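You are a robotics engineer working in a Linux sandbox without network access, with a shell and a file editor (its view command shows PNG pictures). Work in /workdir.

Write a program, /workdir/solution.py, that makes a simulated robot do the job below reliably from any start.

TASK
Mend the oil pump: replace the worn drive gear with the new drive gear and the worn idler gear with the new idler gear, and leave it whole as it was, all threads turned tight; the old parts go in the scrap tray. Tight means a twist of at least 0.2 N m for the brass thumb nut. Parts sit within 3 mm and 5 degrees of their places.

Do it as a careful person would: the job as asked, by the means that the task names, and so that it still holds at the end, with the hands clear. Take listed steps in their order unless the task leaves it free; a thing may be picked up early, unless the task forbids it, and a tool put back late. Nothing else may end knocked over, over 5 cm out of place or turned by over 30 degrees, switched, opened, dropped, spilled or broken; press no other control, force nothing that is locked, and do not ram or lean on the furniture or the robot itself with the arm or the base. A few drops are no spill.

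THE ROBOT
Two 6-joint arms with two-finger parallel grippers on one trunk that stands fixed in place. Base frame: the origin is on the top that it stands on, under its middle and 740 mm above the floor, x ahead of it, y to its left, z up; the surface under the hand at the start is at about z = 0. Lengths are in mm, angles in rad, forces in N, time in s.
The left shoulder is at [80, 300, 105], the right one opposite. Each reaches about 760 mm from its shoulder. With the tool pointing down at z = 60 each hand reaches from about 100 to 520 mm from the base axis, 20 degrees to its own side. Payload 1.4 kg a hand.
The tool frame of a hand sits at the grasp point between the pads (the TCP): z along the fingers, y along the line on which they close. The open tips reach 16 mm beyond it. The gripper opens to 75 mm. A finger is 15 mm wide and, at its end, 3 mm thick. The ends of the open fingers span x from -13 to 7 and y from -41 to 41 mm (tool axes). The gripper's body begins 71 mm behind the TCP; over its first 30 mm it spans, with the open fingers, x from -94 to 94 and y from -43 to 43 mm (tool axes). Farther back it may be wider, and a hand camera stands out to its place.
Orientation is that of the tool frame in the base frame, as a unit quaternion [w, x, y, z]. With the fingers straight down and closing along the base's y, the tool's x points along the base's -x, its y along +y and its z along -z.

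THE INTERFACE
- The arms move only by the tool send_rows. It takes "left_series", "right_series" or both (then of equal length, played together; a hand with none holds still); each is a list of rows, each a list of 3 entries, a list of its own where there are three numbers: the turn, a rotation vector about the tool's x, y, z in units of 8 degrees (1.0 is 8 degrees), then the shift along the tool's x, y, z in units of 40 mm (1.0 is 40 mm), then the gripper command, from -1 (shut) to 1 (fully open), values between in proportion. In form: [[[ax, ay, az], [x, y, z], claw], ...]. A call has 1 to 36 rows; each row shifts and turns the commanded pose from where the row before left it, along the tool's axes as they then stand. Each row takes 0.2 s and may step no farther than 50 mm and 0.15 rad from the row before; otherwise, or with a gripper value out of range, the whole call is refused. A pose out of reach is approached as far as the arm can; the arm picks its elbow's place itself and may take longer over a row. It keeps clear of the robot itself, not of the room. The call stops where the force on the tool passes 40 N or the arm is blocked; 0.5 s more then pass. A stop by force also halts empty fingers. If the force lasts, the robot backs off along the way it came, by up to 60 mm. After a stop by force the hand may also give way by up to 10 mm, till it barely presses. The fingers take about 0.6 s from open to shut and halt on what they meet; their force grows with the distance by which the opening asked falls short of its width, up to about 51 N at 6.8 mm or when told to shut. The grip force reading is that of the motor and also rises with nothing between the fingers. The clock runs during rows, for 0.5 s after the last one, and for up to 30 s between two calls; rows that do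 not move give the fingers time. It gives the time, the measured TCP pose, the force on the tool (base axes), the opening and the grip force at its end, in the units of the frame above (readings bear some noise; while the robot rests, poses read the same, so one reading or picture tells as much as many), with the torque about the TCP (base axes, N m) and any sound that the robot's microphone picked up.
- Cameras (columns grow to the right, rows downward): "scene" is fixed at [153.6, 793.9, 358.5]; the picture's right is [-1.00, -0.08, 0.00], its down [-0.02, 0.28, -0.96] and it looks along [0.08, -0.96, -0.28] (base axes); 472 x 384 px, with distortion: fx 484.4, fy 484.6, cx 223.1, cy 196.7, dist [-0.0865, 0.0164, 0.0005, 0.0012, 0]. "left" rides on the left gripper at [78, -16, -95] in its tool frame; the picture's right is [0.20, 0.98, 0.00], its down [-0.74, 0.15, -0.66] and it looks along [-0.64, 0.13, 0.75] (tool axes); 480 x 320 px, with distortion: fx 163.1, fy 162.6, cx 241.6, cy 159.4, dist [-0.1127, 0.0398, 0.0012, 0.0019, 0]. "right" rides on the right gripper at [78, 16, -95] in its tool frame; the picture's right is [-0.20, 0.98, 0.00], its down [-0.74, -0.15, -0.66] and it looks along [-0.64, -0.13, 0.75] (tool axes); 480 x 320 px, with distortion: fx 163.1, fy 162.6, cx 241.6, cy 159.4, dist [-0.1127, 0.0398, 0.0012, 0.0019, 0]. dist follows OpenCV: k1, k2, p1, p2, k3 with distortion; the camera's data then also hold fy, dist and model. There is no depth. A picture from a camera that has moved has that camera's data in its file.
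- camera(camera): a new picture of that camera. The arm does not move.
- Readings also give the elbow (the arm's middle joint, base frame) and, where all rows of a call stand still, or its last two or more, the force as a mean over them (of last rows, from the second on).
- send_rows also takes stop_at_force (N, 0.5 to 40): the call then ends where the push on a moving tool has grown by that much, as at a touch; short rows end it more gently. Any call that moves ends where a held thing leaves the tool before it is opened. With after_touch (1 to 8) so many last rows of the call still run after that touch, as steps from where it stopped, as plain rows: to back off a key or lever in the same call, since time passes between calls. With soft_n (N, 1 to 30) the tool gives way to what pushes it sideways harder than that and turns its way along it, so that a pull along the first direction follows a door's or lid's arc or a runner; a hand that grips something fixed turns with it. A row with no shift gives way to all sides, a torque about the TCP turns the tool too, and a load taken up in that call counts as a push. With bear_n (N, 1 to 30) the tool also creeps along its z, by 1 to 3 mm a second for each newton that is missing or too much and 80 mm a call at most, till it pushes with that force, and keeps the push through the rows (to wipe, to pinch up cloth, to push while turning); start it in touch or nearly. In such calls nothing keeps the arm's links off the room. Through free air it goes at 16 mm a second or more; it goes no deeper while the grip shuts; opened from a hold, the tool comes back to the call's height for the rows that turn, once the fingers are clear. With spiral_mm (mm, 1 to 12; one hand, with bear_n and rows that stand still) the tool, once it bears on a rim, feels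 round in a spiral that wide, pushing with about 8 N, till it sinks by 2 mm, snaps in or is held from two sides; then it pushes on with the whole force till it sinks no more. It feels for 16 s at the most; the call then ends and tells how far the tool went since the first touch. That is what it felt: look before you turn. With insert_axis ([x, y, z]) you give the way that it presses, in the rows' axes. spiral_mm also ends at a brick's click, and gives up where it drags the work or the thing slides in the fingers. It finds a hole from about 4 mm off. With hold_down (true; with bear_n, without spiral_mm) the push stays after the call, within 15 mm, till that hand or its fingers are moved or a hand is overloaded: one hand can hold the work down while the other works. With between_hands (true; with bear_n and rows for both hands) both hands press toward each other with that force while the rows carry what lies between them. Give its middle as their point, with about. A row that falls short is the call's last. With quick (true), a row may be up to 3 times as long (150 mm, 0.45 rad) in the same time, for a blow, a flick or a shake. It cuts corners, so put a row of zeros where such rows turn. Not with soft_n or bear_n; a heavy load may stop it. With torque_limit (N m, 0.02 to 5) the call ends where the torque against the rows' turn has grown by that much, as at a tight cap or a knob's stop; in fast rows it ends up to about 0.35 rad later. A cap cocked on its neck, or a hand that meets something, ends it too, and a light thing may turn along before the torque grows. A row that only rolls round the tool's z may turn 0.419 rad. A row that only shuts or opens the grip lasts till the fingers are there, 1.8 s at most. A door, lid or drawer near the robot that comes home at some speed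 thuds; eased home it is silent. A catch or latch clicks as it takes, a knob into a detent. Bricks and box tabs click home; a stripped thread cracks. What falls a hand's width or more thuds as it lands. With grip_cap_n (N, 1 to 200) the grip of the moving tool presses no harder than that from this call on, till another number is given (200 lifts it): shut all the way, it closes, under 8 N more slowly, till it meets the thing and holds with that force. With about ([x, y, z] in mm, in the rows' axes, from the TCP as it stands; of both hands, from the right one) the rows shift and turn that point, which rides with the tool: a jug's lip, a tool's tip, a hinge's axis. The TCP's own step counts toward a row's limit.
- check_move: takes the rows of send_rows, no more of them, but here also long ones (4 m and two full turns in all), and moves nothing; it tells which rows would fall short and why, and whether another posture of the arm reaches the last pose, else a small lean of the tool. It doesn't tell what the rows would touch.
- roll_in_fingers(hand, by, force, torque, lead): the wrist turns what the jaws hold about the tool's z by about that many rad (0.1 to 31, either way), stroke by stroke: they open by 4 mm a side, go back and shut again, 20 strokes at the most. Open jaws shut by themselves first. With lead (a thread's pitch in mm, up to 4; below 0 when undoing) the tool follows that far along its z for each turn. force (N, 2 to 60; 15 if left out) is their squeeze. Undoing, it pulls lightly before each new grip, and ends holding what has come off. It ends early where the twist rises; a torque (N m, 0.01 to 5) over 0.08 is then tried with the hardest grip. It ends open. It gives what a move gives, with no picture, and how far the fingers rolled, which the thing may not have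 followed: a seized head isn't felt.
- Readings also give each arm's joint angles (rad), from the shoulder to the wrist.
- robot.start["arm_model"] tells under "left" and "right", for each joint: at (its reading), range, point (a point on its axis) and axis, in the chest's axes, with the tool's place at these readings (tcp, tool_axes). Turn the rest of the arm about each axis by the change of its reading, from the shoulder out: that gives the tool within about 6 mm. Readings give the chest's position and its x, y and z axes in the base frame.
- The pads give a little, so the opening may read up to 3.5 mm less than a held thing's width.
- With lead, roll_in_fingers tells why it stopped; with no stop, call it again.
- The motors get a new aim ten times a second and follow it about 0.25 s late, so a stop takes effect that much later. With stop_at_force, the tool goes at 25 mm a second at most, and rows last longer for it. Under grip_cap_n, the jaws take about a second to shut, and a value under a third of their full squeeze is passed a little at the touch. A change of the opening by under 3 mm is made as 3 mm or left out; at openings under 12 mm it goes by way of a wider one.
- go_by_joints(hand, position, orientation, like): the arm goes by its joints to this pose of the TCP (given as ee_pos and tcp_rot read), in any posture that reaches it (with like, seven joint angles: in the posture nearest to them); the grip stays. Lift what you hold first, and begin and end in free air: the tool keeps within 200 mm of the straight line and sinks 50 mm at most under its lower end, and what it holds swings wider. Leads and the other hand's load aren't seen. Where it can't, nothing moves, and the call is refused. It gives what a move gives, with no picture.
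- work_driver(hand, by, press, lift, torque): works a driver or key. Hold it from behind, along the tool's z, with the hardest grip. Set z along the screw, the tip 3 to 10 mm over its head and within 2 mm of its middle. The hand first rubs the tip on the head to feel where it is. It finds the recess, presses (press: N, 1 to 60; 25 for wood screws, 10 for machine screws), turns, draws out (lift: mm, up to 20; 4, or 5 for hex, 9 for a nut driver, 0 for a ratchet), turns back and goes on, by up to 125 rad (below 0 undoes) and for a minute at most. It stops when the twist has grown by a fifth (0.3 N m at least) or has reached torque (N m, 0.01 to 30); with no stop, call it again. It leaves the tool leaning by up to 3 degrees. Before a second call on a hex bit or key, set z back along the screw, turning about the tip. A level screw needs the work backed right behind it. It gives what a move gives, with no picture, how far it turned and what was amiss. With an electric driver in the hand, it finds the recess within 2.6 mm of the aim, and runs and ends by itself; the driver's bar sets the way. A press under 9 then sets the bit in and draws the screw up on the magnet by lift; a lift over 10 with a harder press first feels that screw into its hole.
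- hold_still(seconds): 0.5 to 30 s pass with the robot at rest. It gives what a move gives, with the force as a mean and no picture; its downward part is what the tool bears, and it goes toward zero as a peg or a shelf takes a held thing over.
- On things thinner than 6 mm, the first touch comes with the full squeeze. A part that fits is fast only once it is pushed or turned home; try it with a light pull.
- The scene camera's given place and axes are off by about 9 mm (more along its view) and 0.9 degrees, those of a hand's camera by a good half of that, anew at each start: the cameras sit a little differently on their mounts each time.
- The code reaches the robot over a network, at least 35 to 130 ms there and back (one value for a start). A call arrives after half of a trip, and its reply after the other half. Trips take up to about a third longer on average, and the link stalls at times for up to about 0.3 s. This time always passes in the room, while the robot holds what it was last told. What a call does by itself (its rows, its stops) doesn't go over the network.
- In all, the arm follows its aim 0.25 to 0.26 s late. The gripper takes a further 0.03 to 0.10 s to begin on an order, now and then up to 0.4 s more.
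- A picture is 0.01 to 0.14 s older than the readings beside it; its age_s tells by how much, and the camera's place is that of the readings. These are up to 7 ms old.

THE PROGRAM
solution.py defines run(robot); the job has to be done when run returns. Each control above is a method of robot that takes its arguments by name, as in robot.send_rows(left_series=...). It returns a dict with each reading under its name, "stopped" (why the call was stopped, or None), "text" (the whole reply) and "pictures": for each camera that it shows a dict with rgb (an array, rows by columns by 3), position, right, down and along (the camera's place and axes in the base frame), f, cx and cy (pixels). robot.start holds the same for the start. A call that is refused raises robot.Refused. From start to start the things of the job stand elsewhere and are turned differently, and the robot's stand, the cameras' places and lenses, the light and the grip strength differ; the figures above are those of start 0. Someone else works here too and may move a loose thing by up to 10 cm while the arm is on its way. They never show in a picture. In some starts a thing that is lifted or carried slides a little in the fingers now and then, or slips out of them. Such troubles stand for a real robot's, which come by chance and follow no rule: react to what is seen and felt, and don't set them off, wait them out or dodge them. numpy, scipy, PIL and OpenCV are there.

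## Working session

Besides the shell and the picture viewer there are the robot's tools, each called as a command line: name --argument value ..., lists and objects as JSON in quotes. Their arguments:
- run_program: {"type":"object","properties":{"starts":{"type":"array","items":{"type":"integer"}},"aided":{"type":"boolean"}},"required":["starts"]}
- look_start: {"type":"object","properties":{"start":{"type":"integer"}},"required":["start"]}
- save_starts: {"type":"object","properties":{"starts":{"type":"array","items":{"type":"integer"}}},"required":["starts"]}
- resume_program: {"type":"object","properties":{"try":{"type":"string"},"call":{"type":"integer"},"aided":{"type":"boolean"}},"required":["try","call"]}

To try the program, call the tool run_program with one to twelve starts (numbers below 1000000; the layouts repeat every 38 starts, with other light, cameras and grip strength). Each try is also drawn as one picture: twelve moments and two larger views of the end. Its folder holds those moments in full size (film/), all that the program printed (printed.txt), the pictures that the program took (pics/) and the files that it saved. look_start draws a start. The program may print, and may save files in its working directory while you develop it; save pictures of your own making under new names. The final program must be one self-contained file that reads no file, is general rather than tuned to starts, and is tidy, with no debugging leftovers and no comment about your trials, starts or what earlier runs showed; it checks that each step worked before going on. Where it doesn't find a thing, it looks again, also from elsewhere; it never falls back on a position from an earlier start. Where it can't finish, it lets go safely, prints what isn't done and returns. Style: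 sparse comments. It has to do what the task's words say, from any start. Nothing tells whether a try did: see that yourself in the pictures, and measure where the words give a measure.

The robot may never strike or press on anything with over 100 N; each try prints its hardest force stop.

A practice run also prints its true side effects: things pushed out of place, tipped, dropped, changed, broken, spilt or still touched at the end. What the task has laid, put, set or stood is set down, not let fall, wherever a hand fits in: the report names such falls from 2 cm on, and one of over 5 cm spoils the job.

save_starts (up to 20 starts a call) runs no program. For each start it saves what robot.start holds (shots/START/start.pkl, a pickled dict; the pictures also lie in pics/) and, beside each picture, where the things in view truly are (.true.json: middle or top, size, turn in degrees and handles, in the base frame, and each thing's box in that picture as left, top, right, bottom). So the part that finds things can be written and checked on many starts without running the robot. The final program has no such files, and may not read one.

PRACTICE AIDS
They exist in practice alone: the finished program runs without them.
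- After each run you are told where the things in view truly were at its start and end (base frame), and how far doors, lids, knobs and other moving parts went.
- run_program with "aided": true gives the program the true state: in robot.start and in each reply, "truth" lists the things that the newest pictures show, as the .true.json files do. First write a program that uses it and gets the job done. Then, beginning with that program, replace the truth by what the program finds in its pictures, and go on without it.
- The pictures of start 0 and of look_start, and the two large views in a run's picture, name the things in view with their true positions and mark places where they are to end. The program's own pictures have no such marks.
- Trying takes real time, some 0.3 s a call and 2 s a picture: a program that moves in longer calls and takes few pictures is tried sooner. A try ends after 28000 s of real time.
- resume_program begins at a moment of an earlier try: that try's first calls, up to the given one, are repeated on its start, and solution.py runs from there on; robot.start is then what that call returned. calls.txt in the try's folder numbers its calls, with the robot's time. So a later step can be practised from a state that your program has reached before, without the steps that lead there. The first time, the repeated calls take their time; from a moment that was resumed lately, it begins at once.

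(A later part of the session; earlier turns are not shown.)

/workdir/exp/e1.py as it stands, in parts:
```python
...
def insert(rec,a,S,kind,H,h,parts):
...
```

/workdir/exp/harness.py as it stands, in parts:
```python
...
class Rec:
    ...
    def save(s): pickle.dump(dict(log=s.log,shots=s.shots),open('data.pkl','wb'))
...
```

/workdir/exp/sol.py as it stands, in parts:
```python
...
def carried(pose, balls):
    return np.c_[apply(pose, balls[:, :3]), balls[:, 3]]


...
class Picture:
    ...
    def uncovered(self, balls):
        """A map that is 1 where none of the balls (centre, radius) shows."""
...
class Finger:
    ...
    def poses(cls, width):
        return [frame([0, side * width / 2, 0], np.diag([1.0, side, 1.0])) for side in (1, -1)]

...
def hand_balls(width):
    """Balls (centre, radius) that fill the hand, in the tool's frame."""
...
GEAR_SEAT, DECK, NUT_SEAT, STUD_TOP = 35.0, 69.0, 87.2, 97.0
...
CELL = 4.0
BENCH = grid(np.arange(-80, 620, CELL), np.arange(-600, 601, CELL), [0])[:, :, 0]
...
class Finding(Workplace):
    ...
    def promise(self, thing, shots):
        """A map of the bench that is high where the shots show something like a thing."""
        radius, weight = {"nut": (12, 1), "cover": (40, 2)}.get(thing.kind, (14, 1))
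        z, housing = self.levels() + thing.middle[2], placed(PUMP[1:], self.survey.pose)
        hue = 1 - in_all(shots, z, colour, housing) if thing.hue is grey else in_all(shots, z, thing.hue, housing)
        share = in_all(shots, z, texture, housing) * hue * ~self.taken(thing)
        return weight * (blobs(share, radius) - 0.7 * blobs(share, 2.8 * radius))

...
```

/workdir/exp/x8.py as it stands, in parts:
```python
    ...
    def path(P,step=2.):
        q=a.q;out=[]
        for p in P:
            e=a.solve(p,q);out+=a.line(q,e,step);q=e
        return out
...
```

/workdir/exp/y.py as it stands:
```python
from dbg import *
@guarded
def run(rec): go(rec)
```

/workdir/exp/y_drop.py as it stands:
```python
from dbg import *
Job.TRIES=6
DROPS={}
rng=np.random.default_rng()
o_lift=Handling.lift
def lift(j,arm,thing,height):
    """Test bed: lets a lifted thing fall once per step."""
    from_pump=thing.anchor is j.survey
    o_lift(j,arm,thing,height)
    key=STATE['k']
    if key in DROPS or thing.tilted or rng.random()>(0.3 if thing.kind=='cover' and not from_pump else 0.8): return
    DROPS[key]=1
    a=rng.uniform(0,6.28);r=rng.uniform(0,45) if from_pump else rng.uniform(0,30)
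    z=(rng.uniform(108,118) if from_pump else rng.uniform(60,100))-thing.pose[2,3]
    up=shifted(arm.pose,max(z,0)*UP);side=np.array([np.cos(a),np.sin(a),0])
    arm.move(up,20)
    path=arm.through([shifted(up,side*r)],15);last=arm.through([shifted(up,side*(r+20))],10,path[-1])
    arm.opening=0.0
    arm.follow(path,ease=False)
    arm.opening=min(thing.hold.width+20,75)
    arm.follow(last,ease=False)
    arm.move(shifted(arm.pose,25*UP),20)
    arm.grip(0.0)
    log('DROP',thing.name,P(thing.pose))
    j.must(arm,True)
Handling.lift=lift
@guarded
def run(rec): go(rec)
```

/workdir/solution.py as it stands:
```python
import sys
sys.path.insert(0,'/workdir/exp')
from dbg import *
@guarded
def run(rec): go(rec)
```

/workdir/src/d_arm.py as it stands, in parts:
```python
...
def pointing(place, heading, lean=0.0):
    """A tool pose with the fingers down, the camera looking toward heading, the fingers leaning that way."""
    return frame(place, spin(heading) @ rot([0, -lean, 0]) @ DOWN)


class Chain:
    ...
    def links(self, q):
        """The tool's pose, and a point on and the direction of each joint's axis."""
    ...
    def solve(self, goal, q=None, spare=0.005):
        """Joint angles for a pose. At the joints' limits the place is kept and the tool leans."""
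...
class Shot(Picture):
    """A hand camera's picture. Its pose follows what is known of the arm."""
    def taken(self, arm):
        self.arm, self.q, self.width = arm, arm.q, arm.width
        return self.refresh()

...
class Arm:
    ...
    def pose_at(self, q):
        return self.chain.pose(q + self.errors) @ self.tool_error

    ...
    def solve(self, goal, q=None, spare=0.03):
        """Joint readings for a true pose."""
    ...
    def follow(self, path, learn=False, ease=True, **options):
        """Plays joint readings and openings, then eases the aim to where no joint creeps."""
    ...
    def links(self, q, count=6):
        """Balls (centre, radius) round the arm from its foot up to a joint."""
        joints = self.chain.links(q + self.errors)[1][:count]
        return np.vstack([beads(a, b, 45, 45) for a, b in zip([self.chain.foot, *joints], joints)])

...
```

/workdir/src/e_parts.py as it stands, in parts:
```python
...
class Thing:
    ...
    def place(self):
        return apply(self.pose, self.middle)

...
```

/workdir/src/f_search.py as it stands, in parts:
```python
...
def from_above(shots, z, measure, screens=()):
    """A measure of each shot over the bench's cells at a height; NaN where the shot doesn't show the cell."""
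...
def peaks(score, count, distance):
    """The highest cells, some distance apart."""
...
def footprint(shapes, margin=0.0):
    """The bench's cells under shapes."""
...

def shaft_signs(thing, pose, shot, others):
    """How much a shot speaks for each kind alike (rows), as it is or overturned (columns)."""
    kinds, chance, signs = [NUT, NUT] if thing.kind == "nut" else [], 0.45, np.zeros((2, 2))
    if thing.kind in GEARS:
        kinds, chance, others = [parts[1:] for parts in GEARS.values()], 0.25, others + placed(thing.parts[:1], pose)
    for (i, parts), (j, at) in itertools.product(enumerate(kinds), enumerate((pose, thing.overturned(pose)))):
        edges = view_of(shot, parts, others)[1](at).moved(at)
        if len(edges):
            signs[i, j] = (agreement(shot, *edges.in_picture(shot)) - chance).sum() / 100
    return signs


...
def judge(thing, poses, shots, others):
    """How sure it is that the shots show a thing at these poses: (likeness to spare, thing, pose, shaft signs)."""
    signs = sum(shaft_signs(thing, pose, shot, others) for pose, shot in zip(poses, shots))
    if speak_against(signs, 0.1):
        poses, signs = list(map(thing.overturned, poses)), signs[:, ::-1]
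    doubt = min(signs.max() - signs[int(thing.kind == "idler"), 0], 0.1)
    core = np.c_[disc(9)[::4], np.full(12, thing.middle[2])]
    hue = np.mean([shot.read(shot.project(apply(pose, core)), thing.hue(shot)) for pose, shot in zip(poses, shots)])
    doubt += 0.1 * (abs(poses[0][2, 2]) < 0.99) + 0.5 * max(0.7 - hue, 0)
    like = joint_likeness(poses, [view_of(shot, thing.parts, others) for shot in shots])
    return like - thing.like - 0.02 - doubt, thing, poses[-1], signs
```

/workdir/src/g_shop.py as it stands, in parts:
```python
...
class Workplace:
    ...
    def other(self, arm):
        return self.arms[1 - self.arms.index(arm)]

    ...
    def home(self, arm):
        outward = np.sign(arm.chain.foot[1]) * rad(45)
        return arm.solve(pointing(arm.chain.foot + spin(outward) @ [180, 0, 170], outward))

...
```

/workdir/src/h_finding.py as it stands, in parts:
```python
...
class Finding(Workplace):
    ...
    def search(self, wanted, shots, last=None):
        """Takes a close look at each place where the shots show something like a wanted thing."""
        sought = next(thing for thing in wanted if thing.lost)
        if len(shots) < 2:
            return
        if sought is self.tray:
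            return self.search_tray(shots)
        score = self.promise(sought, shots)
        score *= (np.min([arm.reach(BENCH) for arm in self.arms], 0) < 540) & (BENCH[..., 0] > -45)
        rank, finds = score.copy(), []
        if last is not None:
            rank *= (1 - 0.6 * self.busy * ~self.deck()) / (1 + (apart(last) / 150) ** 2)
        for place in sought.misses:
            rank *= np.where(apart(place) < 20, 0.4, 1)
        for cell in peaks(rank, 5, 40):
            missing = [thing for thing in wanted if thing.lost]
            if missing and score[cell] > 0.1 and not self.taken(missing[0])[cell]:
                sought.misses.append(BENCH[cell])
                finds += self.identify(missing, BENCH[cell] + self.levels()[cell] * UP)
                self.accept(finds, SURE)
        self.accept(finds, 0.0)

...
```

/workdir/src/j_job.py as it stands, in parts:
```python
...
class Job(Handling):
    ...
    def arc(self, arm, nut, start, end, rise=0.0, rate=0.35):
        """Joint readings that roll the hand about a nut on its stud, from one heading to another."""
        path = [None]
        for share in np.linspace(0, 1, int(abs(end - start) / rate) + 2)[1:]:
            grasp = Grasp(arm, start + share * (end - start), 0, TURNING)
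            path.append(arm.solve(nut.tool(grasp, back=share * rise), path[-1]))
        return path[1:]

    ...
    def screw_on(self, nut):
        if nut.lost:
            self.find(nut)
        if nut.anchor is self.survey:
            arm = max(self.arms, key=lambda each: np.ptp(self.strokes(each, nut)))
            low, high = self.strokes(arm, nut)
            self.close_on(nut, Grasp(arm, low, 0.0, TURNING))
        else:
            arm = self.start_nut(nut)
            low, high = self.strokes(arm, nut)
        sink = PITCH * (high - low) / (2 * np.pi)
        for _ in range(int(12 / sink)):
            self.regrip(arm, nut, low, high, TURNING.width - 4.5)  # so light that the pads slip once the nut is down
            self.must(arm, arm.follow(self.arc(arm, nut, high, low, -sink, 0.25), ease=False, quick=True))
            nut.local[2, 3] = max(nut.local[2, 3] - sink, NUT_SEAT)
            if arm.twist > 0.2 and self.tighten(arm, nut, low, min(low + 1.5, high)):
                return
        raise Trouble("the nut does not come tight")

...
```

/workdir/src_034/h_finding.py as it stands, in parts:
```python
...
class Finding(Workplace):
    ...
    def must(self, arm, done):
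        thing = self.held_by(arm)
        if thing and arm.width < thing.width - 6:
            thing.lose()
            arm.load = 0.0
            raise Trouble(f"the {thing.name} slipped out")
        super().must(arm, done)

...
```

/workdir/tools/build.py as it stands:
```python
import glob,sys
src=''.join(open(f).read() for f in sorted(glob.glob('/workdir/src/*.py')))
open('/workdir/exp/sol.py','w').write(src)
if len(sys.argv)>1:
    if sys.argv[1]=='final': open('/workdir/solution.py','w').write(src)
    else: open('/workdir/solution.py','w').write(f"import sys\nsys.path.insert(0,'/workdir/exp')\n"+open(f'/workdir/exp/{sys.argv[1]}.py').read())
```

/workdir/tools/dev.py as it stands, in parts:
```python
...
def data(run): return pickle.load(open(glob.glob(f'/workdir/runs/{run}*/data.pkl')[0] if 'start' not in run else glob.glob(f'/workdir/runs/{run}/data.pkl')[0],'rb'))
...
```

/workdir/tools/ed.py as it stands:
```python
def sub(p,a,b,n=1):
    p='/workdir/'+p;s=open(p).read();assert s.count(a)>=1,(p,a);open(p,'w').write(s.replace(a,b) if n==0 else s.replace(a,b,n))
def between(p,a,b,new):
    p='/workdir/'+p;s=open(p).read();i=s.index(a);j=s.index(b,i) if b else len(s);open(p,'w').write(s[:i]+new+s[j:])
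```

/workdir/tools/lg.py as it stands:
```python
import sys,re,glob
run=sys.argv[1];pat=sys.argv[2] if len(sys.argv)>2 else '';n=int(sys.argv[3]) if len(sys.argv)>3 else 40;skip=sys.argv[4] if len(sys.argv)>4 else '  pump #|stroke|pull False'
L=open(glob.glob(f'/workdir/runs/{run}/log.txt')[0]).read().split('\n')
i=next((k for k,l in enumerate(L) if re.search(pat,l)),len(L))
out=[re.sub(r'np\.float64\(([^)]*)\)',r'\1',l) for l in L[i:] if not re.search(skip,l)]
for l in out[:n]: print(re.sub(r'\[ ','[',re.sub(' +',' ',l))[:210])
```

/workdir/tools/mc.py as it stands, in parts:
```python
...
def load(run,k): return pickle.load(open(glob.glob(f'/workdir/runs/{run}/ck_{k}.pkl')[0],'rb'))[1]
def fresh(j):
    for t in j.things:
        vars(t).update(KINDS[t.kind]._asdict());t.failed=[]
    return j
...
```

```bash
cd /workdir && cat > tools/stock.py <<'EOF'
import sys;sys.path.insert(0,'/workdir/tools');sys.path.insert(0,'/workdir/exp')
from mc import *
import json,re
from PIL import Image
def shots_of(run,j,idx):
    d=pickle.load(open(f'/workdir/runs/{run}/data.pkl','rb'));out=[]
    for i in idx:
        s=d['shots'][i];a=next(a for a in j.arms if a.side==s['side']);o=j.other(a)
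        keep=a.q,a.width;a.q,a.width=s['q'],s['width']
        p=Shot(dict(s['raw'],rgb=s['rgb']),s['pose']).taken(a)
        oq=o.solve(pointing([250,o.chain.foot[1],160],0,-.1)) if a.side=='left' else j.home(o)
        p.free=p.uncovered(np.vstack([carried(a.pose,hand_balls(round(a.width))),a.links(a.q),o.links(oq),carried(o.pose_at(oq),hand_balls(75))]))
        a.q,a.width=keep;out.append(p)
    return out
def top(a,lo,hi,marks=(),k=2):
    im=np.nan_to_num((a-lo)/(hi-lo)).clip(0,1)*255
    im=np.dstack([im]*3) if im.ndim==2 else im
    im=cv2.resize(im.astype(np.uint8),None,fx=k,fy=k,interpolation=cv2.INTER_NEAREST)
    for (x,y),col in marks: cv2.circle(im,(int(((y-BENCH[0,0,1])/CELL+.5)*k),int(((x-BENCH[0,0,0])/CELL+.5)*k)),7*k,col,1)
    return np.ascontiguousarray(im[::-1,::-1])
EOF
cat > /tmp/t7.py <<'EOF'
import sys;sys.path.insert(0,'/workdir/tools')
from stock import *
ims=[]
for run in ('039_start11','039_start20'):
    j=fresh(load(run,1));shots=shots_of(run,j,range(6,18))
    g=j.new[0];places=[x.place[:2] for x in j.new]
    for x in j.new: x.lost=True
    sc=j.promise(g,shots)
    im=top(sc,0,0.4,[(BENCH[c][:2],(255,0,0)) for c in peaks(sc,8,40)])
    print([(BENCH[c][:2].tolist(),round(float(sc[c]),2)) for c in peaks(sc,8,40)],j.fixtures[-1][1][:3,3])
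    f=top(footprint(j.fixtures)*1.,0,1)[...,0]>0;im[f,2]=120
    rgb=np.nanmedian(np.stack([from_above(shots,0,lambda s,c=c:s.rgb[...,c]) for c in range(3)],-1),0)
    im2=top(rgb,0,200);im2[f,2]//=2
    ims.append(np.hstack([im,im2]))
Image.fromarray(np.vstack(ims)).save('/workdir/view/a.png')
EOF
python3 /tmp/t7.py 2>&1 | grep -v Warn
```

```text
  rgb=np.nanmedian(np.stack([from_above(shots,0,lambda s,c=c:s.rgb[...,c]) for c in range(3)],-1),0)
[([372.0, -116.0], 0.69), ([572.0, -244.0], 0.68), ([420.0, 72.0], 0.67), ([552.0, -188.0], 0.64), ([56.0, -504.0], 0.6), ([536.0, -128.0], 0.6), ([324.0, 88.0], 0.59), ([520.0, -72.0], 0.56)] [508. -48.   0.]
[([136.0, 68.0], 0.73), ([468.0, -364.0], 0.7), ([476.0, -292.0], 0.66), ([480.0, -252.0], 0.65), ([488.0, -148.0], 0.64), ([328.0, -16.0], 0.63), ([484.0, -188.0], 0.59), ([-60.0, 200.0], 0.56)] [ 484. -184.    0.]
```

View /workdir/view/a.png

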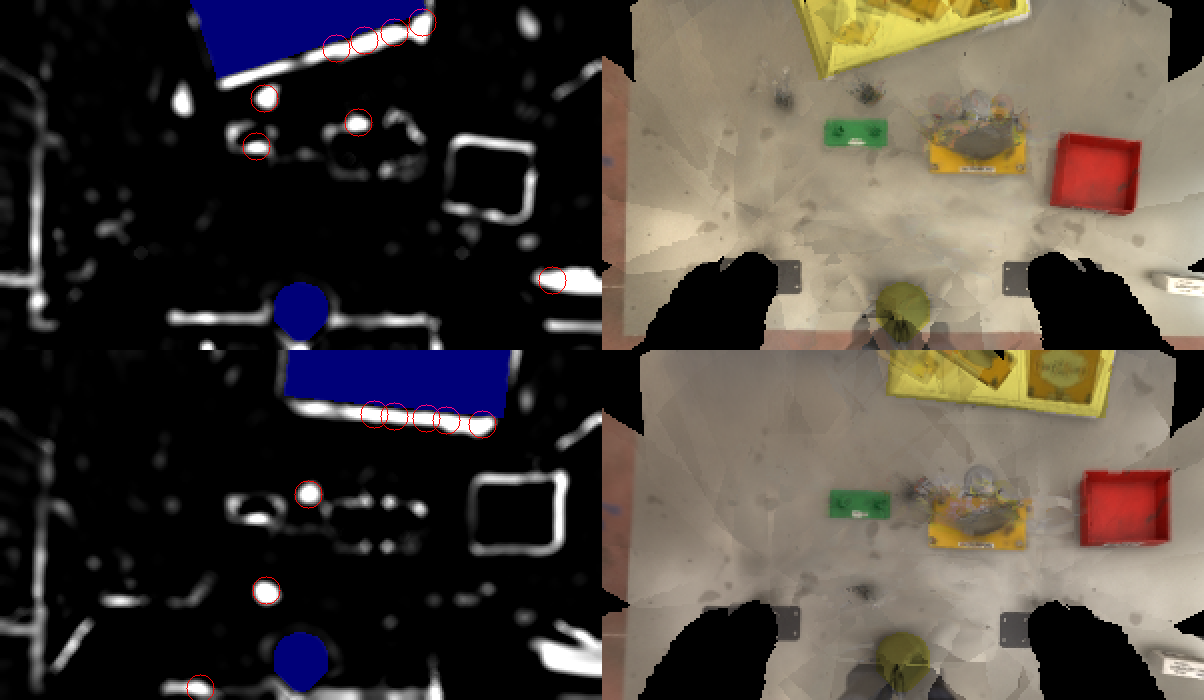

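```bash
cd /workdir && head -14 runs/039_start22/log.txt | cut -c1-330; python3 - <<'EOF'
import pickle,sys
sys.path.insert(0,'/workdir/exp')
import sol
d=pickle.load(open('/workdir/runs/039_start22/data.pkl','rb'))
for n,name,k,r in d['log']:
    if 'out of reach' in r.get('text',''):
        print(n,name,len(k.get('left_series',k.get('right_series',[]))),r['text'][-700:])
EOF
```

```text
[0 0] STEP find the pump, the tray and the new gears
[19 23]    STOP left [ 216.6  361.1  168.6    1.7   -1.7 -164. ] [ 0.6 -0.7  0.6] [0.07, -0.04, 0.0] left hand out of reach, approached as far as the arm can: row 12 (row 12: joint 4 at its end (1 is at the shoulder); short by 10.0 mm and 0.035 rad) | left joints allow a turn about the tool's z of: [2.094, -0.175]
[19 23] PRINT Trying to find the pump, the tray and the new gears: the left arm was stopped: out of reach
[77 145]   judge #27 new drive gear [280.  24.   0.] 1 0.3s spare 0.27 [0.39 0.48 0.57] [283.  23.  20.] tilt 1 [ 0.7  -0.1   0.01  0.  ]
[77 145]   judge #27 new idler gear [280.  24.   0.] 1 0.3s spare 0.10 [0.33 0.42 0.49] [283.  23.  20.] tilt 1 [ 0.7  -0.1   0.01  0.  ]
[86 163]   judge #30 new idler gear [428. 204.   0.] 1 0.6s spare 0.26 [0.51 0.38 0.51] [431. 197.  18.] tilt 1 [-0.08 -0.05  0.4  -0.01]
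[86 163]  sort False [array([ 0.7 , -0.1 ,  0.01,  0.  ]), array([-0.08, -0.05,  0.4 , -0.01])]
[86 163] STEP unscrew a thumb nut
[86 163]   strokes left [-2.9 -2.9]
[86 163]   strokes right [-1.   2.6]
[90 174]   pump #31 0.86 [ 1.9 -1.  -2.2 -0.6 -0.5  0.1]
[93 176]   pump #32 0.87 [ 0.1 -1.1  0.3 -0.2 -0.1  0. ]
[95 179]   pump #33 0.86 [ 0.3  0.   0.1 -0.  -0.1  0.1]
[96 180]  closed thumb nut 26.7 [-0.1 -0.1 -1.4]
18 send_rows 18 joint angles: [-0.588, -0.281, 0.0, 1.895, 1.517, 1.529, 0.737]
left_elbow: [16.0, 271.0, 359.0]
left hand out of reach, approached as far as the arm can: row 12 (row 12: joint 4 at its end (1 is at the shoulder); short by 10.0 mm and 0.035 rad)
right_ee_pos: [185.6, -427.9, 169.3]
right_tcp_rot: [-0.005, 0.383, 0.924, -0.006]
right_force: [0.0, -0.1, 0.6]
right_torque: [-0.05, 0.05, -0.03]
right_width: 20.1
right_grip_force: 0.0
right_joint angles: [-0.78, -0.166, 0.0, 1.803, 1.511, 1.587, 0.005]
right_elbow: [43.0, -282.9, 364.9]
left joints allow a turn about the tool's z of: [2.094, -0.175]
chest position: [-0.1, 0.1, 105.1]
chest axes: [[1.0, 0.0, 0.0], [0.0, 1.0, 0.0], [0.0, 0.0, 1.0]]
```

```bash
cd /workdir && python3 - <<'EOF'
import sys;sys.path.insert(0,'tools')
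from ed import *
sub('src/h_finding.py','''        rank, finds = score.copy(), []
''','''        rank, finds = score * (1 - 0.5 * footprint(self.fixtures, 28)), []
''')
sub('src/h_finding.py','peaks(rank, 5, 40)','peaks(rank, 7, 40)')
sub('src/f_search.py','''    doubt = min(signs.max() - signs[int(thing.kind == "idler"), 0], 0.1)
''','''    own = signs[int(thing.kind == "idler"), 0]
    doubt = min(signs.max() - own, 0.1)
    if abs(poses[0][2, 2]) < 0.99:
        doubt += 0.1 + 0.12 * np.clip(1 - own / SHAFT_SIGN[thing.kind], 0, 1) if thing.kind in GEARS else 0.1
''')
sub('src/f_search.py','''    doubt += 0.1 * (abs(poses[0][2, 2]) < 0.99) + 0.5 * max(0.7 - hue, 0)
''','''    doubt += 0.5 * max(0.7 - hue, 0)
''')
sub('src/f_search.py','''def shaft_signs''','''SHAFT_SIGN = {"drive": 0.5, "idler": 0.2}  # as much as the shaft of a lying gear shows in three shots


def shaft_signs''')
sub('src/j_job.py','''            self.must(arm, arm.follow(self.arc(arm, nut, high, low, -sink, 0.25), ease=False, quick=True))
            nut.local[2, 3] = max(nut.local[2, 3] - sink, NUT_SEAT)
            if arm.twist > 0.2 and self.tighten''','''            done = arm.follow(self.arc(arm, nut, high, low, -sink, 0.25), ease=False, quick=True)
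            self.must(arm, done or "left the tool" in arm.reply["text"])
            nut.local[2, 3] = max(nut.local[2, 3] - sink, NUT_SEAT)
            if (arm.twist > 0.2 or not done) and self.tighten''')
EOF
python3 tools/lg.py 039_start22 "STEP screw" 90 "pump #|sight|held #|strokes" | cut -c1-200 | head -70
```

```text
[357 655] STEP screw a thumb nut tight
[357 655] choose thumb nut ('right', 1.18, 0.0, 27.0, 0, 0) 0.6s
[368 670] closed thumb nut 26.4 [1. 0.3 -1.4]
[383 691] press [-0.2 1. 7.9 0.1 -0.3 15.6] [1.2 1. 1.6]
[385 698] press [-1.2 -1.5 3.9 0.4 0.6 170.4] [-4.8 -1.8 -11.9]
[385 698] pull False 109.3 [-4.8 -1.8 -11.9]
[386 699] stroke end -0.05 [-0.2 0.6 -2.4] grip 53.6 26.4 z 94.3 T[320.0, -38.0] z94.0 y-177.0 t0
[388 706] stroke end 0.0 [-0.4 2. 0.6] grip 40.7 27.0 z 93.6 T[320.0, -38.0] z94.0 y-13.0 t0
[390 714] stroke end 0.03 [-0.8 2.2 -0.1] grip 32.7 26.7 z 92.9 T[320.0, -38.0] z93.0 y157.0 t0
[392 721] stroke end 0.04 [-0.4 2.4 -0.9] grip 46.7 27.0 z 92.1 T[320.0, -38.0] z92.0 y-37.0 t0
[394 729] stroke end 0.03 [1. 3.2 -0.7] grip 32.1 26.4 z 91.4 T[320.0, -38.0] z91.0 y127.0 t0
[396 736] stroke end 0.02 [-0.2 3. -1.3] grip 46.1 27.0 z 90.7 T[320.0, -38.0] z91.0 y-69.0 t0
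[398 744] stroke end 0.03 [-0.1 1.5 0.6] grip 32.1 26.7 z 90.0 T[320.0, -38.0] z90.0 y95.0 t0
[400 752] stroke end 0.05 [-0.7 3.7 -0.1] grip 41.2 27.0 z 89.3 T[320.0, -38.0] z89.0 y-97.0 t0
[402 760] stroke end 0.09 [0.8 1.3 0.2] grip 32.1 26.4 z 88.6 T[320.0, -38.0] z89.0 y67.0 t0
[404 767] stroke end 0.03 [-0.2 2.3 -0.1] grip 40.9 27.0 z 87.8 T[320.0, -38.0] z88.0 y-124.0 t0
[406 775] stroke end 0.05 [-1.2 3.1 0.7] grip 32.9 26.7 z 87.2 T[320.0, -38.0] z87.0 y38.0 t0
[409 782] STOP right [302.6 -70.8 113.6 -3.7 -3. 32.9] [-1.8 -0.6 0.3] [0.0, 0.01, -0.03] right joints allow a turn about the tool's z of: [2.094, -2.094] | stopped in row 8 (right hand): the held thi
[409 782] PRINT Trying to screw a thumb nut tight: the right arm was stopped: stopped in row 8 (right hand): the held thing left the tool; the commanded pose is now the measured one
[420 797] closed thumb nut 26.7 [0.7 0.5 -0.9]
[420 797] stroke end 0.02 [0.3 0.9 -0.5] grip 53.7 26.7 z 87.2 T[320.0, -38.0] z87.0 y18.0 t0
[422 805] stroke end 0.4 [1.7 4.6 -0.3] grip 30.1 26.4 z 87.2 T[320.0, -38.0] z87.0 y10.0 t0
[427 812] tighten True [-0.05, 0.02, -0.43, 0.4, -0.4, 0.27, 0.49, 0.01, -0.01]
[427 812] STEP screw a thumb nut tight
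[427 812] choose thumb nut ('right', 0.0, 0.0, 27.0, 0, 0) 0.7s
[440 828] closed thumb nut 26.7 [0.9 0.9 -0. ]
[458 856] press [0.3 -0.9 10.5 -0.4 -0.3 -18.7] [-0.3 1.3 8. ]
[460 864] press [-2.2 -2.7 18. -0.3 0.4 136.2] [-1.4 -0.1 -1.6]
[460 864] pull True 124.9 [-1.4 -0.1 -1.6]
[473 887] press [-0.9 0.9 5. 0.5 -0.5 -18.6] [0.1 0.7 1.9]
[475 894] press [-1. -1.6 4.5 0.1 0.6 136.6] [-3. 1.1 -15.9]
[475 894] pull False 111.5 [-3. 1.1 -15.9]
[476 895] stroke end 0.02 [0.5 0.7 -5.1] grip 54.3 26.4 z 94.3 T[320.0, -162.0] z94.0 y117.0 t0
[478 903] stroke end 0.04 [0.3 0.8 0.6] grip 41.3 27.0 z 93.6 T[320.0, -162.0] z93.0 y-81.0 t0
[480 910] stroke end 0.07 [1.8 1.1 0.4] grip 31.7 26.4 z 92.9 T[320.0, -162.0] z93.0 y81.0 t0
[482 918] stroke end 0.06 [1.5 -0.2 0. ] grip 41.3 26.7 z 92.1 T[320.0, -162.0] z92.0 y-118.0 t0
[484 925] stroke end 0.03 [0.5 0.1 0.3] grip 41.6 27.0 z 91.4 T[320.0, -162.0] z91.0 y43.0 t0
[486 933] stroke end 0.06 [1.9 0.8 0.6] grip 32.4 26.4 z 90.7 T[320.0, -162.0] z91.0 y-157.0 t0
[488 940] stroke end 0.05 [0.4 -0.3 -0.6] grip 41.0 27.0 z 90.0 T[320.0, -162.0] z90.0 y6.0 t0
[490 948] stroke end 0.05 [1.1 0.7 0.7] grip 32.3 26.7 z 89.3 T[320.0, -162.0] z89.0 y168.0 t0
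[492 956] stroke end 0.02 [1.1 -0.5 0.5] grip 32.1 26.7 z 88.6 T[320.0, -162.0] z89.0 y-32.0 t0
[494 964] stroke end 0.05 [-0.3 1.6 -0.9] grip 41.5 27.0 z 87.8 T[320.0, -162.0] z88.0 y130.0 t0
[496 972] stroke end 0.49 [1.5 2.5 1.2] grip 35.9 27.3 z 87.2 T[320.0, -162.0] z87.0 y-53.0 t0
[502 980] tighten True [-0.03, 0.05, -0.06, 0.49, -0.53, 0.14, 0.43, 0.68, 0.04, -0.02]
[502 980] STEP see that the pump is whole
[511 997] inspect 0.72 1260 [0.2 -0.7 0.5 0. 0.4 0.2]
[511 997] inspect 0.85 202 [0.3 -0.6 -0.1 0.1 0. 0. ]
[511 997] inspect 0.92 281 [0.1 0.1 -0. 0.1 0.6 -0. ]
[511 997] STEP clear the hands
[514 1004] PRINT The pump is mended.
```

```bash
cd /workdir && python3 - <<'EOF'
import sys;sys.path.insert(0,'tools')
from ed import *
sub('src/j_job.py','''            done = arm.follow(self.arc(arm, nut, high, low, -sink, 0.25), ease=False, quick=True)
            self.must(arm, done or "left the tool" in arm.reply["text"])
            nut.local[2, 3] = max(nut.local[2, 3] - sink, NUT_SEAT)
            if (arm.twist > 0.2 or not done) and self.tighten''','''            self.must(arm, arm.follow(self.arc(arm, nut, high, low, -sink, 0.25), ease=False, quick=True))
            nut.local[2, 3] = max(nut.local[2, 3] - sink, NUT_SEAT)
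            if arm.twist > 0.2 and self.tighten''')
EOF
python3 tools/build.py y; python3 tools/lg.py 039_start11 "STEP screw" 60 "pump #|strokes|stroke end" | cut -c1-200 | grep -B8 -A8 "not where"
```

```text
[717 1626] STEP screw a thumb nut tight
[717 1626] choose thumb nut None 1.6s
[717 1626] choose thumb nut None 1.6s
[717 1626] choose thumb nut None 1.6s
[717 1626] choose thumb nut None 1.6s
[717 1626] choose thumb nut ('right', 0.79, 0.8, 27.0, 0, 0) 2.0s
[720 1639] sight #192 thumb nut 0.56 [200.6 -65.7 22.7 0.3 -1.9 17.8] d [-0.3 -1.9 -1.1] T[199.0, -69.0] z0.0 y-31.0 t0
[723 1642] sight #193 thumb nut 0.45 [200.6 -65.7 22.7 0.3 -1.9 17.8] d [0. 0. 0.] T[199.0, -69.0] z0.0 y-31.0 t0
[723 1642] PRINT Trying to screw a thumb nut tight: the thumb nut is not where it was
[746 1685] judge #200 thumb nut [200. -64. 0.] 2 0.2s spare 0.35 [0.94 0.94 0.91] [200. -66. 8.] tilt 2 [0.08 0.16 0.08 0.16]
[746 1685] FOUND [('thumb nut', array([200., -66., 8.]), 2, 'NoneType', 'T[199.0, -69.0] z0.0 y-31.0 t0')]
[746 1685] choose thumb nut ('right', 1.18, 0.0, 27.0, 0, 0) 0.7s
[749 1692] sight #201 thumb nut 0.96 [201.8 -65.6 -0.6 -0.6 1.8 -0.1] d [2. 0.8 1.3] T[199.0, -69.0] z0.0 y-31.0 t0
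[752 1694] sight #202 thumb nut 0.96 [201.6 -66.7 -0. -0.6 1.8 -0. ] d [-0.3 -1. 0.6] T[199.0, -69.0] z0.0 y-31.0 t0
[754 1696] sight #203 thumb nut 0.95 [201.2 -66.9 0.8 -0.5 1.8 -0.1] d [-0.4 -0.2 0.8] T[199.0, -69.0] z0.0 y-31.0 t0
[755 1698] closed thumb nut 26.7 [1.4 0.8 0.1]
[757 1700] held #204 0.88 [0.4 -0.3 19.6] d [-0.4 -0. 0.1 -0. 0.2 0. ] at [202.3 -66.3 35.9 -0.5 1.9 -0. ] w 26.7 T[200.0, -68.0] z35.0 y-30.0 t0
```

```bash
cd /workdir && sed -i 's/^Job.TRIES=.*/Job.TRIES=9/' exp/y_drop.py && cp exp/y_drop.py exp/y.py && python3 tools/build.py y && python3 tools/mc.py 038_start6 9 3 1 -v
```

```text
Traceback (most recent call last):
  File "/workdir/tools/mc.py", line 44, in <module>
    j=fresh(load(run,k));_,step,t=j.steps()[k]
            ~~~~^^^^^^^
  File "/workdir/tools/mc.py", line 8, in load
    def load(run,k): return pickle.load(open(glob.glob(f'/workdir/runs/{run}/ck_{k}.pkl')[0],'rb'))[1]
                                             ~~~~~~~~~~~~~~~~~~~~~~~~~~~~~~~~~~~~~~~~~~~~^^^
IndexError: list index out of range
```

run_program --starts '[6,9,18,21,24,31]' --aided true

```text
start 6: the program ran to its end; ended at 1407 s after 576 calls; force stops 0; side effects: none; picture: runs/040_start6/film.png
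truly, at the start (base frame, mm): new drive gear middle [214.0, 126.0, 34.0], turned -66.0 degrees; new idler gear middle [303.0, 17.0, 25.0], turned 162.0 degrees; pump cover middle [320.0, -150.0, 79.0], turned -90.0 degrees; brass thumb nut middle [320.0, -88.0, 95.0], turned -90.0 degrees; brass thumb nut middle [320.0, -212.0, 95.0], turned -90.0 degrees; worn drive gear middle [320.0, -134.0, 69.0], turned -90.0 degrees; scrap tray top [286.0, -469.0, 4.0], turned -113.0 degrees; leaflet middle [587.0, -204.0, 133.0], turned -111.0 degrees; scrap tray middle [286.0, -469.0, 15.0], turned -113.0 degrees; exhaust valve box middle [60.0, -550.0, 14.0], turned -96.0 degrees
truly, at the end (base frame, mm): 
Trying to unscrew a thumb nut: the thumb nut slipped out
Trying to unscrew a thumb nut: the thumb nut slipped out
Trying to take the cover off: the cover slipped out
Trying to take the cover off: cannot reach the cover
Trying to take the cover off: cannot reach the cover
Trying to take the cover off: cannot reach the cover
Trying to take the cover off: cannot reach the cover
Trying to take the cover off: cannot reach the cover
Trying to take the cover off: cannot reach the cover
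Trying to take the cover off: cannot reach the cover
Trying to take the cover off: cannot reach the cover
Not done: take the cover off; scrap the worn drive gear; scrap the worn idler gear; fit the new drive gear; fit the new idler gear; put the cover on; screw a thumb nut tight; screw a thumb nut tight; see that the pump is whole
sim 1407.4 calls 576 pics 164 cpu 296

start 9: the program ran to its end; ended at 2748 s after 1162 calls; force stops 0; side effects: none; picture: runs/040_start9/film.png
truly, at the start (base frame, mm): new drive gear middle [262.0, 120.0, 34.0], turned -112.0 degrees; new idler gear middle [387.0, 12.0, 25.0], turned -4.0 degrees; pump cover middle [320.0, -100.0, 79.0], turned -90.0 degrees; brass thumb nut middle [320.0, -38.0, 95.0], turned -90.0 degrees; brass thumb nut middle [320.0, -162.0, 95.0], turned -90.0 degrees; worn drive gear middle [320.0, -84.0, 69.0], turned -90.0 degrees; scrap tray top [243.0, -336.0, 4.0], turned -83.0 degrees; scrap tray middle [243.0, -336.0, 15.0], turned -83.0 degrees; leaflet middle [578.0, -108.0, 133.0], turned -76.0 degrees; exhaust valve box middle [60.0, -500.0, 14.0], turned -96.0 degrees
truly, at the end (base frame, mm): new drive gear middle [320.0, -84.0, 69.0], turned 162.0 degrees; new idler gear middle [320.0, -116.0, 60.0], turned -108.0 degrees; pump cover middle [247.0, -13.0, 27.0], turned -106.0 degrees; brass thumb nut middle [202.0, -94.0, 8.0], turned -114.0 degrees; brass thumb nut middle [190.0, -17.0, 8.0], turned -52.0 degrees; worn drive gear middle [253.0, -384.0, 22.0], turned 111.0 degrees; worn idler gear middle [263.0, -301.0, 23.0], turned -45.0 degrees; scrap tray top [243.0, -336.0, 4.0], turned -83.0 degrees; scrap tray middle [243.0, -336.0, 15.0], turned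 -83.0 degrees; exhaust valve box middle [60.0, -500.0, 14.0], turned -96.0 degrees
Trying to take the cover off: the cover slipped out
Trying to scrap the worn drive gear: the worn drive gear slipped out
Trying to scrap the worn idler gear: the worn idler gear slipped out
Trying to fit the new drive gear: the new drive gear slipped out
Trying to fit the new idler gear: the new idler gear is not where it was
Trying to fit the new idler gear: the fingers did not close on the new idler gear
Trying to fit the new idler gear: the new idler gear slipped out
Trying to put the cover on: cannot reach the cover
Trying to put the cover on: cannot reach the cover
Trying to put the cover on: cannot reach the cover
Trying to put the cover on: cannot reach the cover
Trying to put the cover on: cannot reach the cover
Trying to put the cover on: cannot reach the cover
Trying to put the cover on: cannot reach the cover
Trying to put the cover on: cannot reach the cover
Trying to put the cover on: cannot reach the cover
Not done: put the cover on; screw a thumb nut tight; screw a thumb nut tight; see that the pump is whole
sim 2747.6 calls 1162 pics 327 cpu 616

start 18: the program ran to its end; ended at 2452 s after 1016 calls; force stops 0; side effects: none; picture: runs/040_start18/film.png
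truly, at the start (base frame, mm): new drive gear middle [357.0, 137.0, 34.0], turned 42.0 degrees; new idler gear middle [138.0, 143.0, 25.0], turned -23.0 degrees; pump cover middle [220.0, -50.0, 79.0], turned -90.0 degrees; brass thumb nut middle [220.0, 12.0, 95.0], turned -90.0 degrees; brass thumb nut middle [220.0, -112.0, 95.0], turned -90.0 degrees; worn drive gear middle [220.0, -34.0, 69.0], turned -90.0 degrees; scrap tray top [244.0, -373.0, 4.0], turned -112.0 degrees; leaflet middle [545.0, -166.0, 133.0], turned -76.0 degrees; scrap tray middle [244.0, -373.0, 15.0], turned -112.0 degrees
truly, at the end (base frame, mm): new drive gear middle [220.0, -34.0, 69.0], turned -135.0 degrees; new idler gear middle [220.0, -66.0, 60.0], turned -171.0 degrees; pump cover middle [56.0, -73.0, 9.0], turned -99.0 degrees; brass thumb nut middle [190.0, 37.0, 16.0], turned 5.0 degrees; brass thumb nut middle [198.0, -176.0, 8.0], turned -4.0 degrees; worn drive gear middle [225.0, -338.0, 22.0], turned 124.0 degrees; worn idler gear middle [250.0, -404.0, 22.0], turned -72.0 degrees; scrap tray top [244.0, -373.0, 4.0], turned -112.0 degrees; scrap tray middle [244.0, -373.0, 15.0], turned -112.0 degrees; exhaust valve box middle [-40.0, -450.0, 14.0], turned -96.0 degrees
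Trying to unscrew a thumb nut: the thumb nut slipped out
Trying to unscrew a thumb nut: the thumb nut slipped out
Trying to take the cover off: the cover slipped out
Trying to take the cover off: cannot reach the cover
Trying to scrap the worn drive gear: the worn drive gear slipped out
Trying to scrap the worn idler gear: the worn idler gear slipped out
Trying to fit the new drive gear: the new drive gear slipped out
Trying to fit the new idler gear: the new idler gear slipped out
Trying to fit the new idler gear: the new idler gear is not where it was
Trying to put the cover on: cannot reach the cover
Trying to put the cover on: cannot reach the cover
Trying to put the cover on: cannot reach the cover
Trying to put the cover on: cannot reach the cover
Trying to put the cover on: cannot reach the cover
Trying to put the cover on: cannot reach the cover
Trying to put the cover on: cannot reach the cover
Trying to put the cover on: cannot reach the cover
Trying to put the cover on: cannot reach the cover
Not done: put the cover on; screw a thumb nut tight; screw a thumb nut tight; see that the pump is whole
sim 2451.6 calls 1016 pics 257 cpu 376

start 21: the program ran to its end; ended at 1613 s after 692 calls; force stops 0; side effects: pump nut on the floor; picture: runs/040_start21/film.png
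truly, at the start (base frame, mm): new drive gear middle [248.0, 349.0, 34.0], turned -2.0 degrees; new idler gear middle [113.0, 29.0, 25.0], turned -53.0 degrees; pump cover middle [220.0, 0.0, 79.0], turned -90.0 degrees; brass thumb nut middle [220.0, 62.0, 95.0], turned -90.0 degrees; brass thumb nut middle [220.0, -62.0, 95.0], turned -90.0 degrees; worn drive gear middle [220.0, 16.0, 69.0], turned -90.0 degrees; scrap tray top [217.0, -215.0, 4.0], turned -59.0 degrees; leaflet middle [545.0, 118.0, 133.0], turned -79.0 degrees; scrap tray middle [217.0, -215.0, 15.0], turned -59.0 degrees
truly, at the end (base frame, mm): new drive gear middle [248.0, 349.0, 34.0], turned -2.0 degrees; new idler gear middle [113.0, 29.0, 25.0], turned -53.0 degrees; pump cover middle [220.0, 0.0, 79.0], turned -90.0 degrees; brass thumb nut middle [332.0, 123.0, 8.0], turned -64.0 degrees; worn drive gear middle [220.0, 16.0, 69.0], turned -90.0 degrees; scrap tray top [217.0, -215.0, 4.0], turned -59.0 degrees; exhaust valve box middle [-40.0, -400.0, 14.0], turned -96.0 degrees; scrap tray middle [217.0, -215.0, 15.0], turned -59.0 degrees
Trying to unscrew a thumb nut: the thumb nut slipped out
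Trying to unscrew a thumb nut: no free way for the right hand
Trying to unscrew a thumb nut: no free way for the right hand
Trying to unscrew a thumb nut: no free way for the right hand
Trying to unscrew a thumb nut: no free way for the right hand
Trying to unscrew a thumb nut: no free way for the right hand
Trying to unscrew a thumb nut: no free way for the right hand
Trying to unscrew a thumb nut: no free way for the right hand
Trying to unscrew a thumb nut: no free way for the right hand
Not done: unscrew a thumb nut; take the cover off; scrap the worn drive gear; scrap the worn idler gear; fit the new drive gear; fit the new idler gear; put the cover on; screw a thumb nut tight; screw a thumb nut tight; see that the pump is whole
sim 1612.7 calls 692 pics 211 cpu 97

start 24: the program ran to its end; ended at 1502 s after 677 calls; force stops 0; side effects: pump worn drive on the floor; pump worn drive was dropped, not set down; picture: runs/040_start24/film.png
truly, at the start (base frame, mm): new drive gear middle [337.0, 228.0, 34.0], turned 15.0 degrees; new idler gear middle [96.0, 54.0, 25.0], turned -130.0 degrees; pump cover middle [220.0, -50.0, 79.0], turned -90.0 degrees; brass thumb nut middle [220.0, 12.0, 95.0], turned -90.0 degrees; brass thumb nut middle [220.0, -112.0, 95.0], turned -90.0 degrees; worn drive gear middle [220.0, -34.0, 69.0], turned -90.0 degrees; scrap tray middle [267.0, -345.0, 15.0], turned -127.0 degrees; leaflet middle [587.0, -47.0, 133.0], turned -90.0 degrees
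truly, at the end (base frame, mm): new drive gear middle [337.0, 228.0, 34.0], turned 15.0 degrees; new idler gear middle [96.0, 54.0, 25.0], turned -130.0 degrees; pump cover middle [129.0, -77.0, 9.0], turned -103.0 degrees; brass thumb nut middle [82.0, -29.0, 8.0], turned -47.0 degrees; brass thumb nut middle [324.0, -179.0, 8.0], turned -90.0 degrees; worn idler gear middle [220.0, -66.0, 60.0], turned -72.0 degrees; scrap tray top [267.0, -345.0, 4.0], turned -127.0 degrees; scrap tray middle [267.0, -345.0, 15.0], turned -127.0 degrees; exhaust valve box middle [-40.0, -450.0, 14.0], turned -96.0 degrees
Trying to unscrew a thumb nut: the thumb nut slipped out
Trying to take the cover off: the cover slipped out
Trying to scrap the worn drive gear: the worn drive gear slipped out
Trying to scrap the worn drive gear: no free way for the left hand
Trying to scrap the worn drive gear: no free way for the left hand
Trying to scrap the worn drive gear: no free way for the left hand
Trying to scrap the worn drive gear: no free way for the left hand
Trying to scrap the worn drive gear: no free way for the left hand
Trying to scrap the worn drive gear: no free way for the left hand
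Trying to scrap the worn drive gear: no free way for the left hand
Trying to scrap the worn drive gear: no free way for the left hand
Not done: scrap the worn drive gear; scrap the worn idler gear; fit the new drive gear; fit the new idler gear; put the cover on; screw a thumb nut tight; screw a thumb nut tight; see that the pump is whole
sim 1501.8 calls 677 pics 187 cpu 139

start 31: the program ran to its end; ended at 1535 s after 634 calls; force stops 0; side effects: pump worn drive on the floor; pump worn drive was dropped, not set down; picture: runs/040_start31/film.png
truly, at the start (base frame, mm): new drive gear middle [397.0, 35.0, 34.0], turned -36.0 degrees; new idler gear middle [333.0, 168.0, 25.0], turned -119.0 degrees; pump cover middle [220.0, 50.0, 79.0], turned -90.0 degrees; brass thumb nut middle [220.0, 112.0, 95.0], turned -90.0 degrees; brass thumb nut middle [220.0, -12.0, 95.0], turned -90.0 degrees; worn drive gear middle [220.0, 66.0, 69.0], turned -90.0 degrees; scrap tray top [356.0, -233.0, 4.0], turned -86.0 degrees; scrap tray middle [356.0, -233.0, 15.0], turned -86.0 degrees; leaflet middle [591.0, 23.0, 133.0], turned -89.0 degrees
truly, at the end (base frame, mm): new drive gear middle [397.0, 35.0, 34.0], turned -36.0 degrees; new idler gear middle [333.0, 168.0, 25.0], turned -119.0 degrees; pump cover middle [101.0, 23.0, 9.0], turned -91.0 degrees; brass thumb nut middle [348.0, 252.0, 8.0], turned -34.0 degrees; brass thumb nut middle [225.0, -109.0, 8.0], turned -155.0 degrees; worn idler gear middle [220.0, 34.0, 60.0], turned -73.0 degrees; scrap tray top [356.0, -233.0, 4.0], turned -86.0 degrees; exhaust valve box middle [-40.0, -350.0, 14.0], turned -96.0 degrees; scrap tray middle [356.0, -233.0, 15.0], turned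 -86.0 degrees
Trying to take the cover off: the cover slipped out
Trying to scrap the worn drive gear: the worn drive gear slipped out
Trying to scrap the worn drive gear: cannot find the worn drive gear
Not done: scrap the worn drive gear; scrap the worn idler gear; fit the new drive gear; fit the new idler gear; put the cover on; screw a thumb nut tight; screw a thumb nut tight; see that the pump is whole
sim 1534.7 calls 634 pics 198 cpu 203
```

```bash
cd /workdir; for s in 6 9 18; do echo == $s; grep -n "cover" runs/040_start$s/log.txt | grep -v "pump #" | cut -c1-210 | grep -A14 "DROP cover" | head -24; done
```

```text
== 6
80:[242 533] DROP cover [303.3 -97.4 144.5  -0.9  -1.   -0.9]
81:[242 533] PRINT Trying to take the cover off: the cover slipped out
88:[271 590]   judge #67 cover [ 300. -148.   69.] 1 2.0s spare -0.39 [0.29 0.25 0.13] [ 309. -158.   64.] tilt 2 [0. 0. 0. 0.]
89:[271 590]   judge #67 cover [ 300. -148.   69.] 3 9.8s spare -0.17 [0.46 0.51 0.28] [ 308. -161.   71.] tilt 177 [0. 0. 0. 0.]
93:[280 620]   judge #70 cover [ 312. -140.   69.] 1 1.9s spare -0.33 [0.28 0.12 0.38] [ 313. -156.   66.] tilt 0 [0. 0. 0. 0.]
94:[280 620]   judge #70 cover [ 312. -140.   69.] 3 11.2s spare -0.11 [0.57 0.09 0.82] [ 313. -152.   60.] tilt 180 [0. 0. 0. 0.]
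98:[289 650]   judge #73 cover [ 300. -156.   69.] 1 3.4s spare -0.08 [0.31 0.27 0.27] [ 306. -141.   43.] tilt 2 [0. 0. 0. 0.]
99:[289 650]   judge #73 cover [ 300. -156.   69.] 3 12.4s spare -0.24 [0.39 0.65 0.11] [ 316. -152.   67.] tilt 179 [0. 0. 0. 0.]
103:[298 680]   judge #76 cover [ 316. -140.   69.] 1 1.9s spare -0.33 [0.31 0.3  0.31] [ 312. -152.   69.] tilt 0 [0. 0. 0. 0.]
104:[298 680]   judge #76 cover [ 316. -140.   69.] 3 10.5s spare 0.01 [0.62 0.49 0.74] [ 312. -152.   59.] tilt 180 [0. 0. 0. 0.]
108:[307 709]   judge #79 cover [ 316. -152.   69.] 1 1.6s spare -0.28 [0.41 0.51 0.15] [ 311. -153.   43.] tilt 3 [0. 0. 0. 0.]
109:[307 709]   judge #79 cover [ 316. -152.   69.] 3 9.1s spare 0.08 [0.88 0.44 0.63] [ 313. -154.   61.] tilt 178 [0. 0. 0. 0.]
110:[307 709]  FOUND [('cover', array([ 313., -154.,   61.]), 178, 'NoneType', 'T[191.0, -99.0] z0.0 y-108.0 t180')]
111:[307 709]  choose cover None 0.7s
112:[307 709] PRINT Trying to take the cover off: cannot reach the cover
== 9
67:[176 386] DROP cover [297.3 -37.3 144.5  -1.4  -1.8  -0.1]
68:[176 386] PRINT Trying to take the cover off: the cover slipped out
75:[205 437]   judge #49 cover [304. -96.  69.] 1 1.8s spare -0.39 [0.14 0.34 0.2 ] [309. -93.  63.] tilt 4 [0. 0. 0. 0.]
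76:[205 437]   judge #49 cover [304. -96.  69.] 3 8.9s spare 0.04 [0.58 0.67 0.5 ] [306. -98.  59.] tilt 180 [0. 0. 0. 0.]
80:[214 465]   judge #52 cover [304. -88.  69.] 1 2.5s spare -0.20 [0.19 0.31 0.5 ] [301. -95.  51.] tilt 5 [0. 0. 0. 0.]
81:[214 465]   judge #52 cover [304. -88.  69.] 3 12.5s spare -0.08 [0.63 0.12 0.74] [305. -97.  60.] tilt 179 [0. 0. 0. 0.]
85:[223 495]   judge #55 cover [ 292. -104.   69.] 1 1.8s spare -0.31 [0.32 0.35 0.27] [306. -97.  68.] tilt 1 [0. 0. 0. 0.]
86:[223 495]   judge #55 cover [ 292. -104.   69.] 3 11.1s spare -0.06 [0.56 0.27 0.5 ] [304. -95.  60.] tilt 176 [0. 0. 0. 0.]
87:[232 527]   judge #58 cover [256.  20.   0.] 1 1.8s spare -0.05 [0.22 0.31 0.27] [237.  -9.  20.] tilt 3 [0. 0. 0. 0.]
88:[232 527]   judge #58 cover [256.  20.   0.] 3 11.7s spare 0.11 [0.44 0.41 0.43] [232. -12.  17.] tilt 179 [0. 0. 0. 0.]
89:[232 527]  FOUND [('cover', array([232., -12.,  17.]), 179, 'NoneType', 'T[247.0, -13.0] z0.0 y-106.0 t90')]
315:[901 2025] STEP put the cover on
316:[901 2025]  choose cover None 0.6s
317:[901 2025]  choose cover None 0.6s
318:[901 2025] PRINT Trying to put the cover on: cannot reach the cover
== 18
80:[233 512] DROP cover [193.4 -58.1 137.2  -1.   -2.    2.1]
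81:[233 512] PRINT Trying to take the cover off: the cover slipped out
88:[262 566]   judge #63 cover [220. -48.  69.] 1 2.0s spare -0.10 [0.13 0.32 0.33] [216. -49.  57.] tilt 3 [0. 0. 0. 0.]
89:[262 566]   judge #63 cover [220. -48.  69.] 3 11.6s spare 0.04 [0.18 0.77 0.46] [212. -40.  42.] tilt 177 [0. 0. 0. 0.]
93:[271 592]   judge #66 cover [216. -40.  69.] 1 1.7s spare -0.05 [0.34 0.25 0.21] [204. -49.  51.] tilt 4 [0. 0. 0. 0.]
94:[271 592]   judge #66 cover [216. -40.  69.] 3 10.0s spare -0.16 [0.59 0.82 0.01] [232. -40.  64.] tilt 178 [0. 0. 0. 0.]
98:[280 619]   judge #69 cover [212. -56.  69.] 1 2.5s spare 0.07 [0.31 0.68 0.2 ] [215. -51.  45.] tilt 0 [0. 0. 0. 0.]
99:[280 619]   judge #69 cover [212. -56.  69.] 3 9.7s spare 0.11 [0.35 0.65 0.39] [220. -49.  44.] tilt 173 [0. 0. 0. 0.]
100:[280 619]  FOUND [('cover', array([220., -49.,  44.]), 173, 'NoneType', 'T[56.0, -73.0] z0.0 y-99.0 t180')]
101:[280 619]  choose cover None 1.6s
102:[280 619] PRINT Trying to take the cover off: cannot reach the cover
103:[305 688]   judge #76 cover [ 64. -72.   0.] 1 1.8s spare 0.04 [0.28 0.34 0.46] [ 63. -77.  14.] tilt 3 [0. 0. 0. 0.]
104:[305 688]   judge #76 cover [ 64. -72.   0.] 3 8.8s spare 0.24 [0.5  0.59 0.9 ] [ 64. -78.   8.] tilt 170 [0. 0. 0. 0.]
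105:[305 688]  FOUND [('cover', array([ 64., -78.,   8.]), 170, 'NoneType', 'T[56.0, -73.0] z0.0 y-99.0 t180')]
304:[794 1762] STEP put the cover on
```

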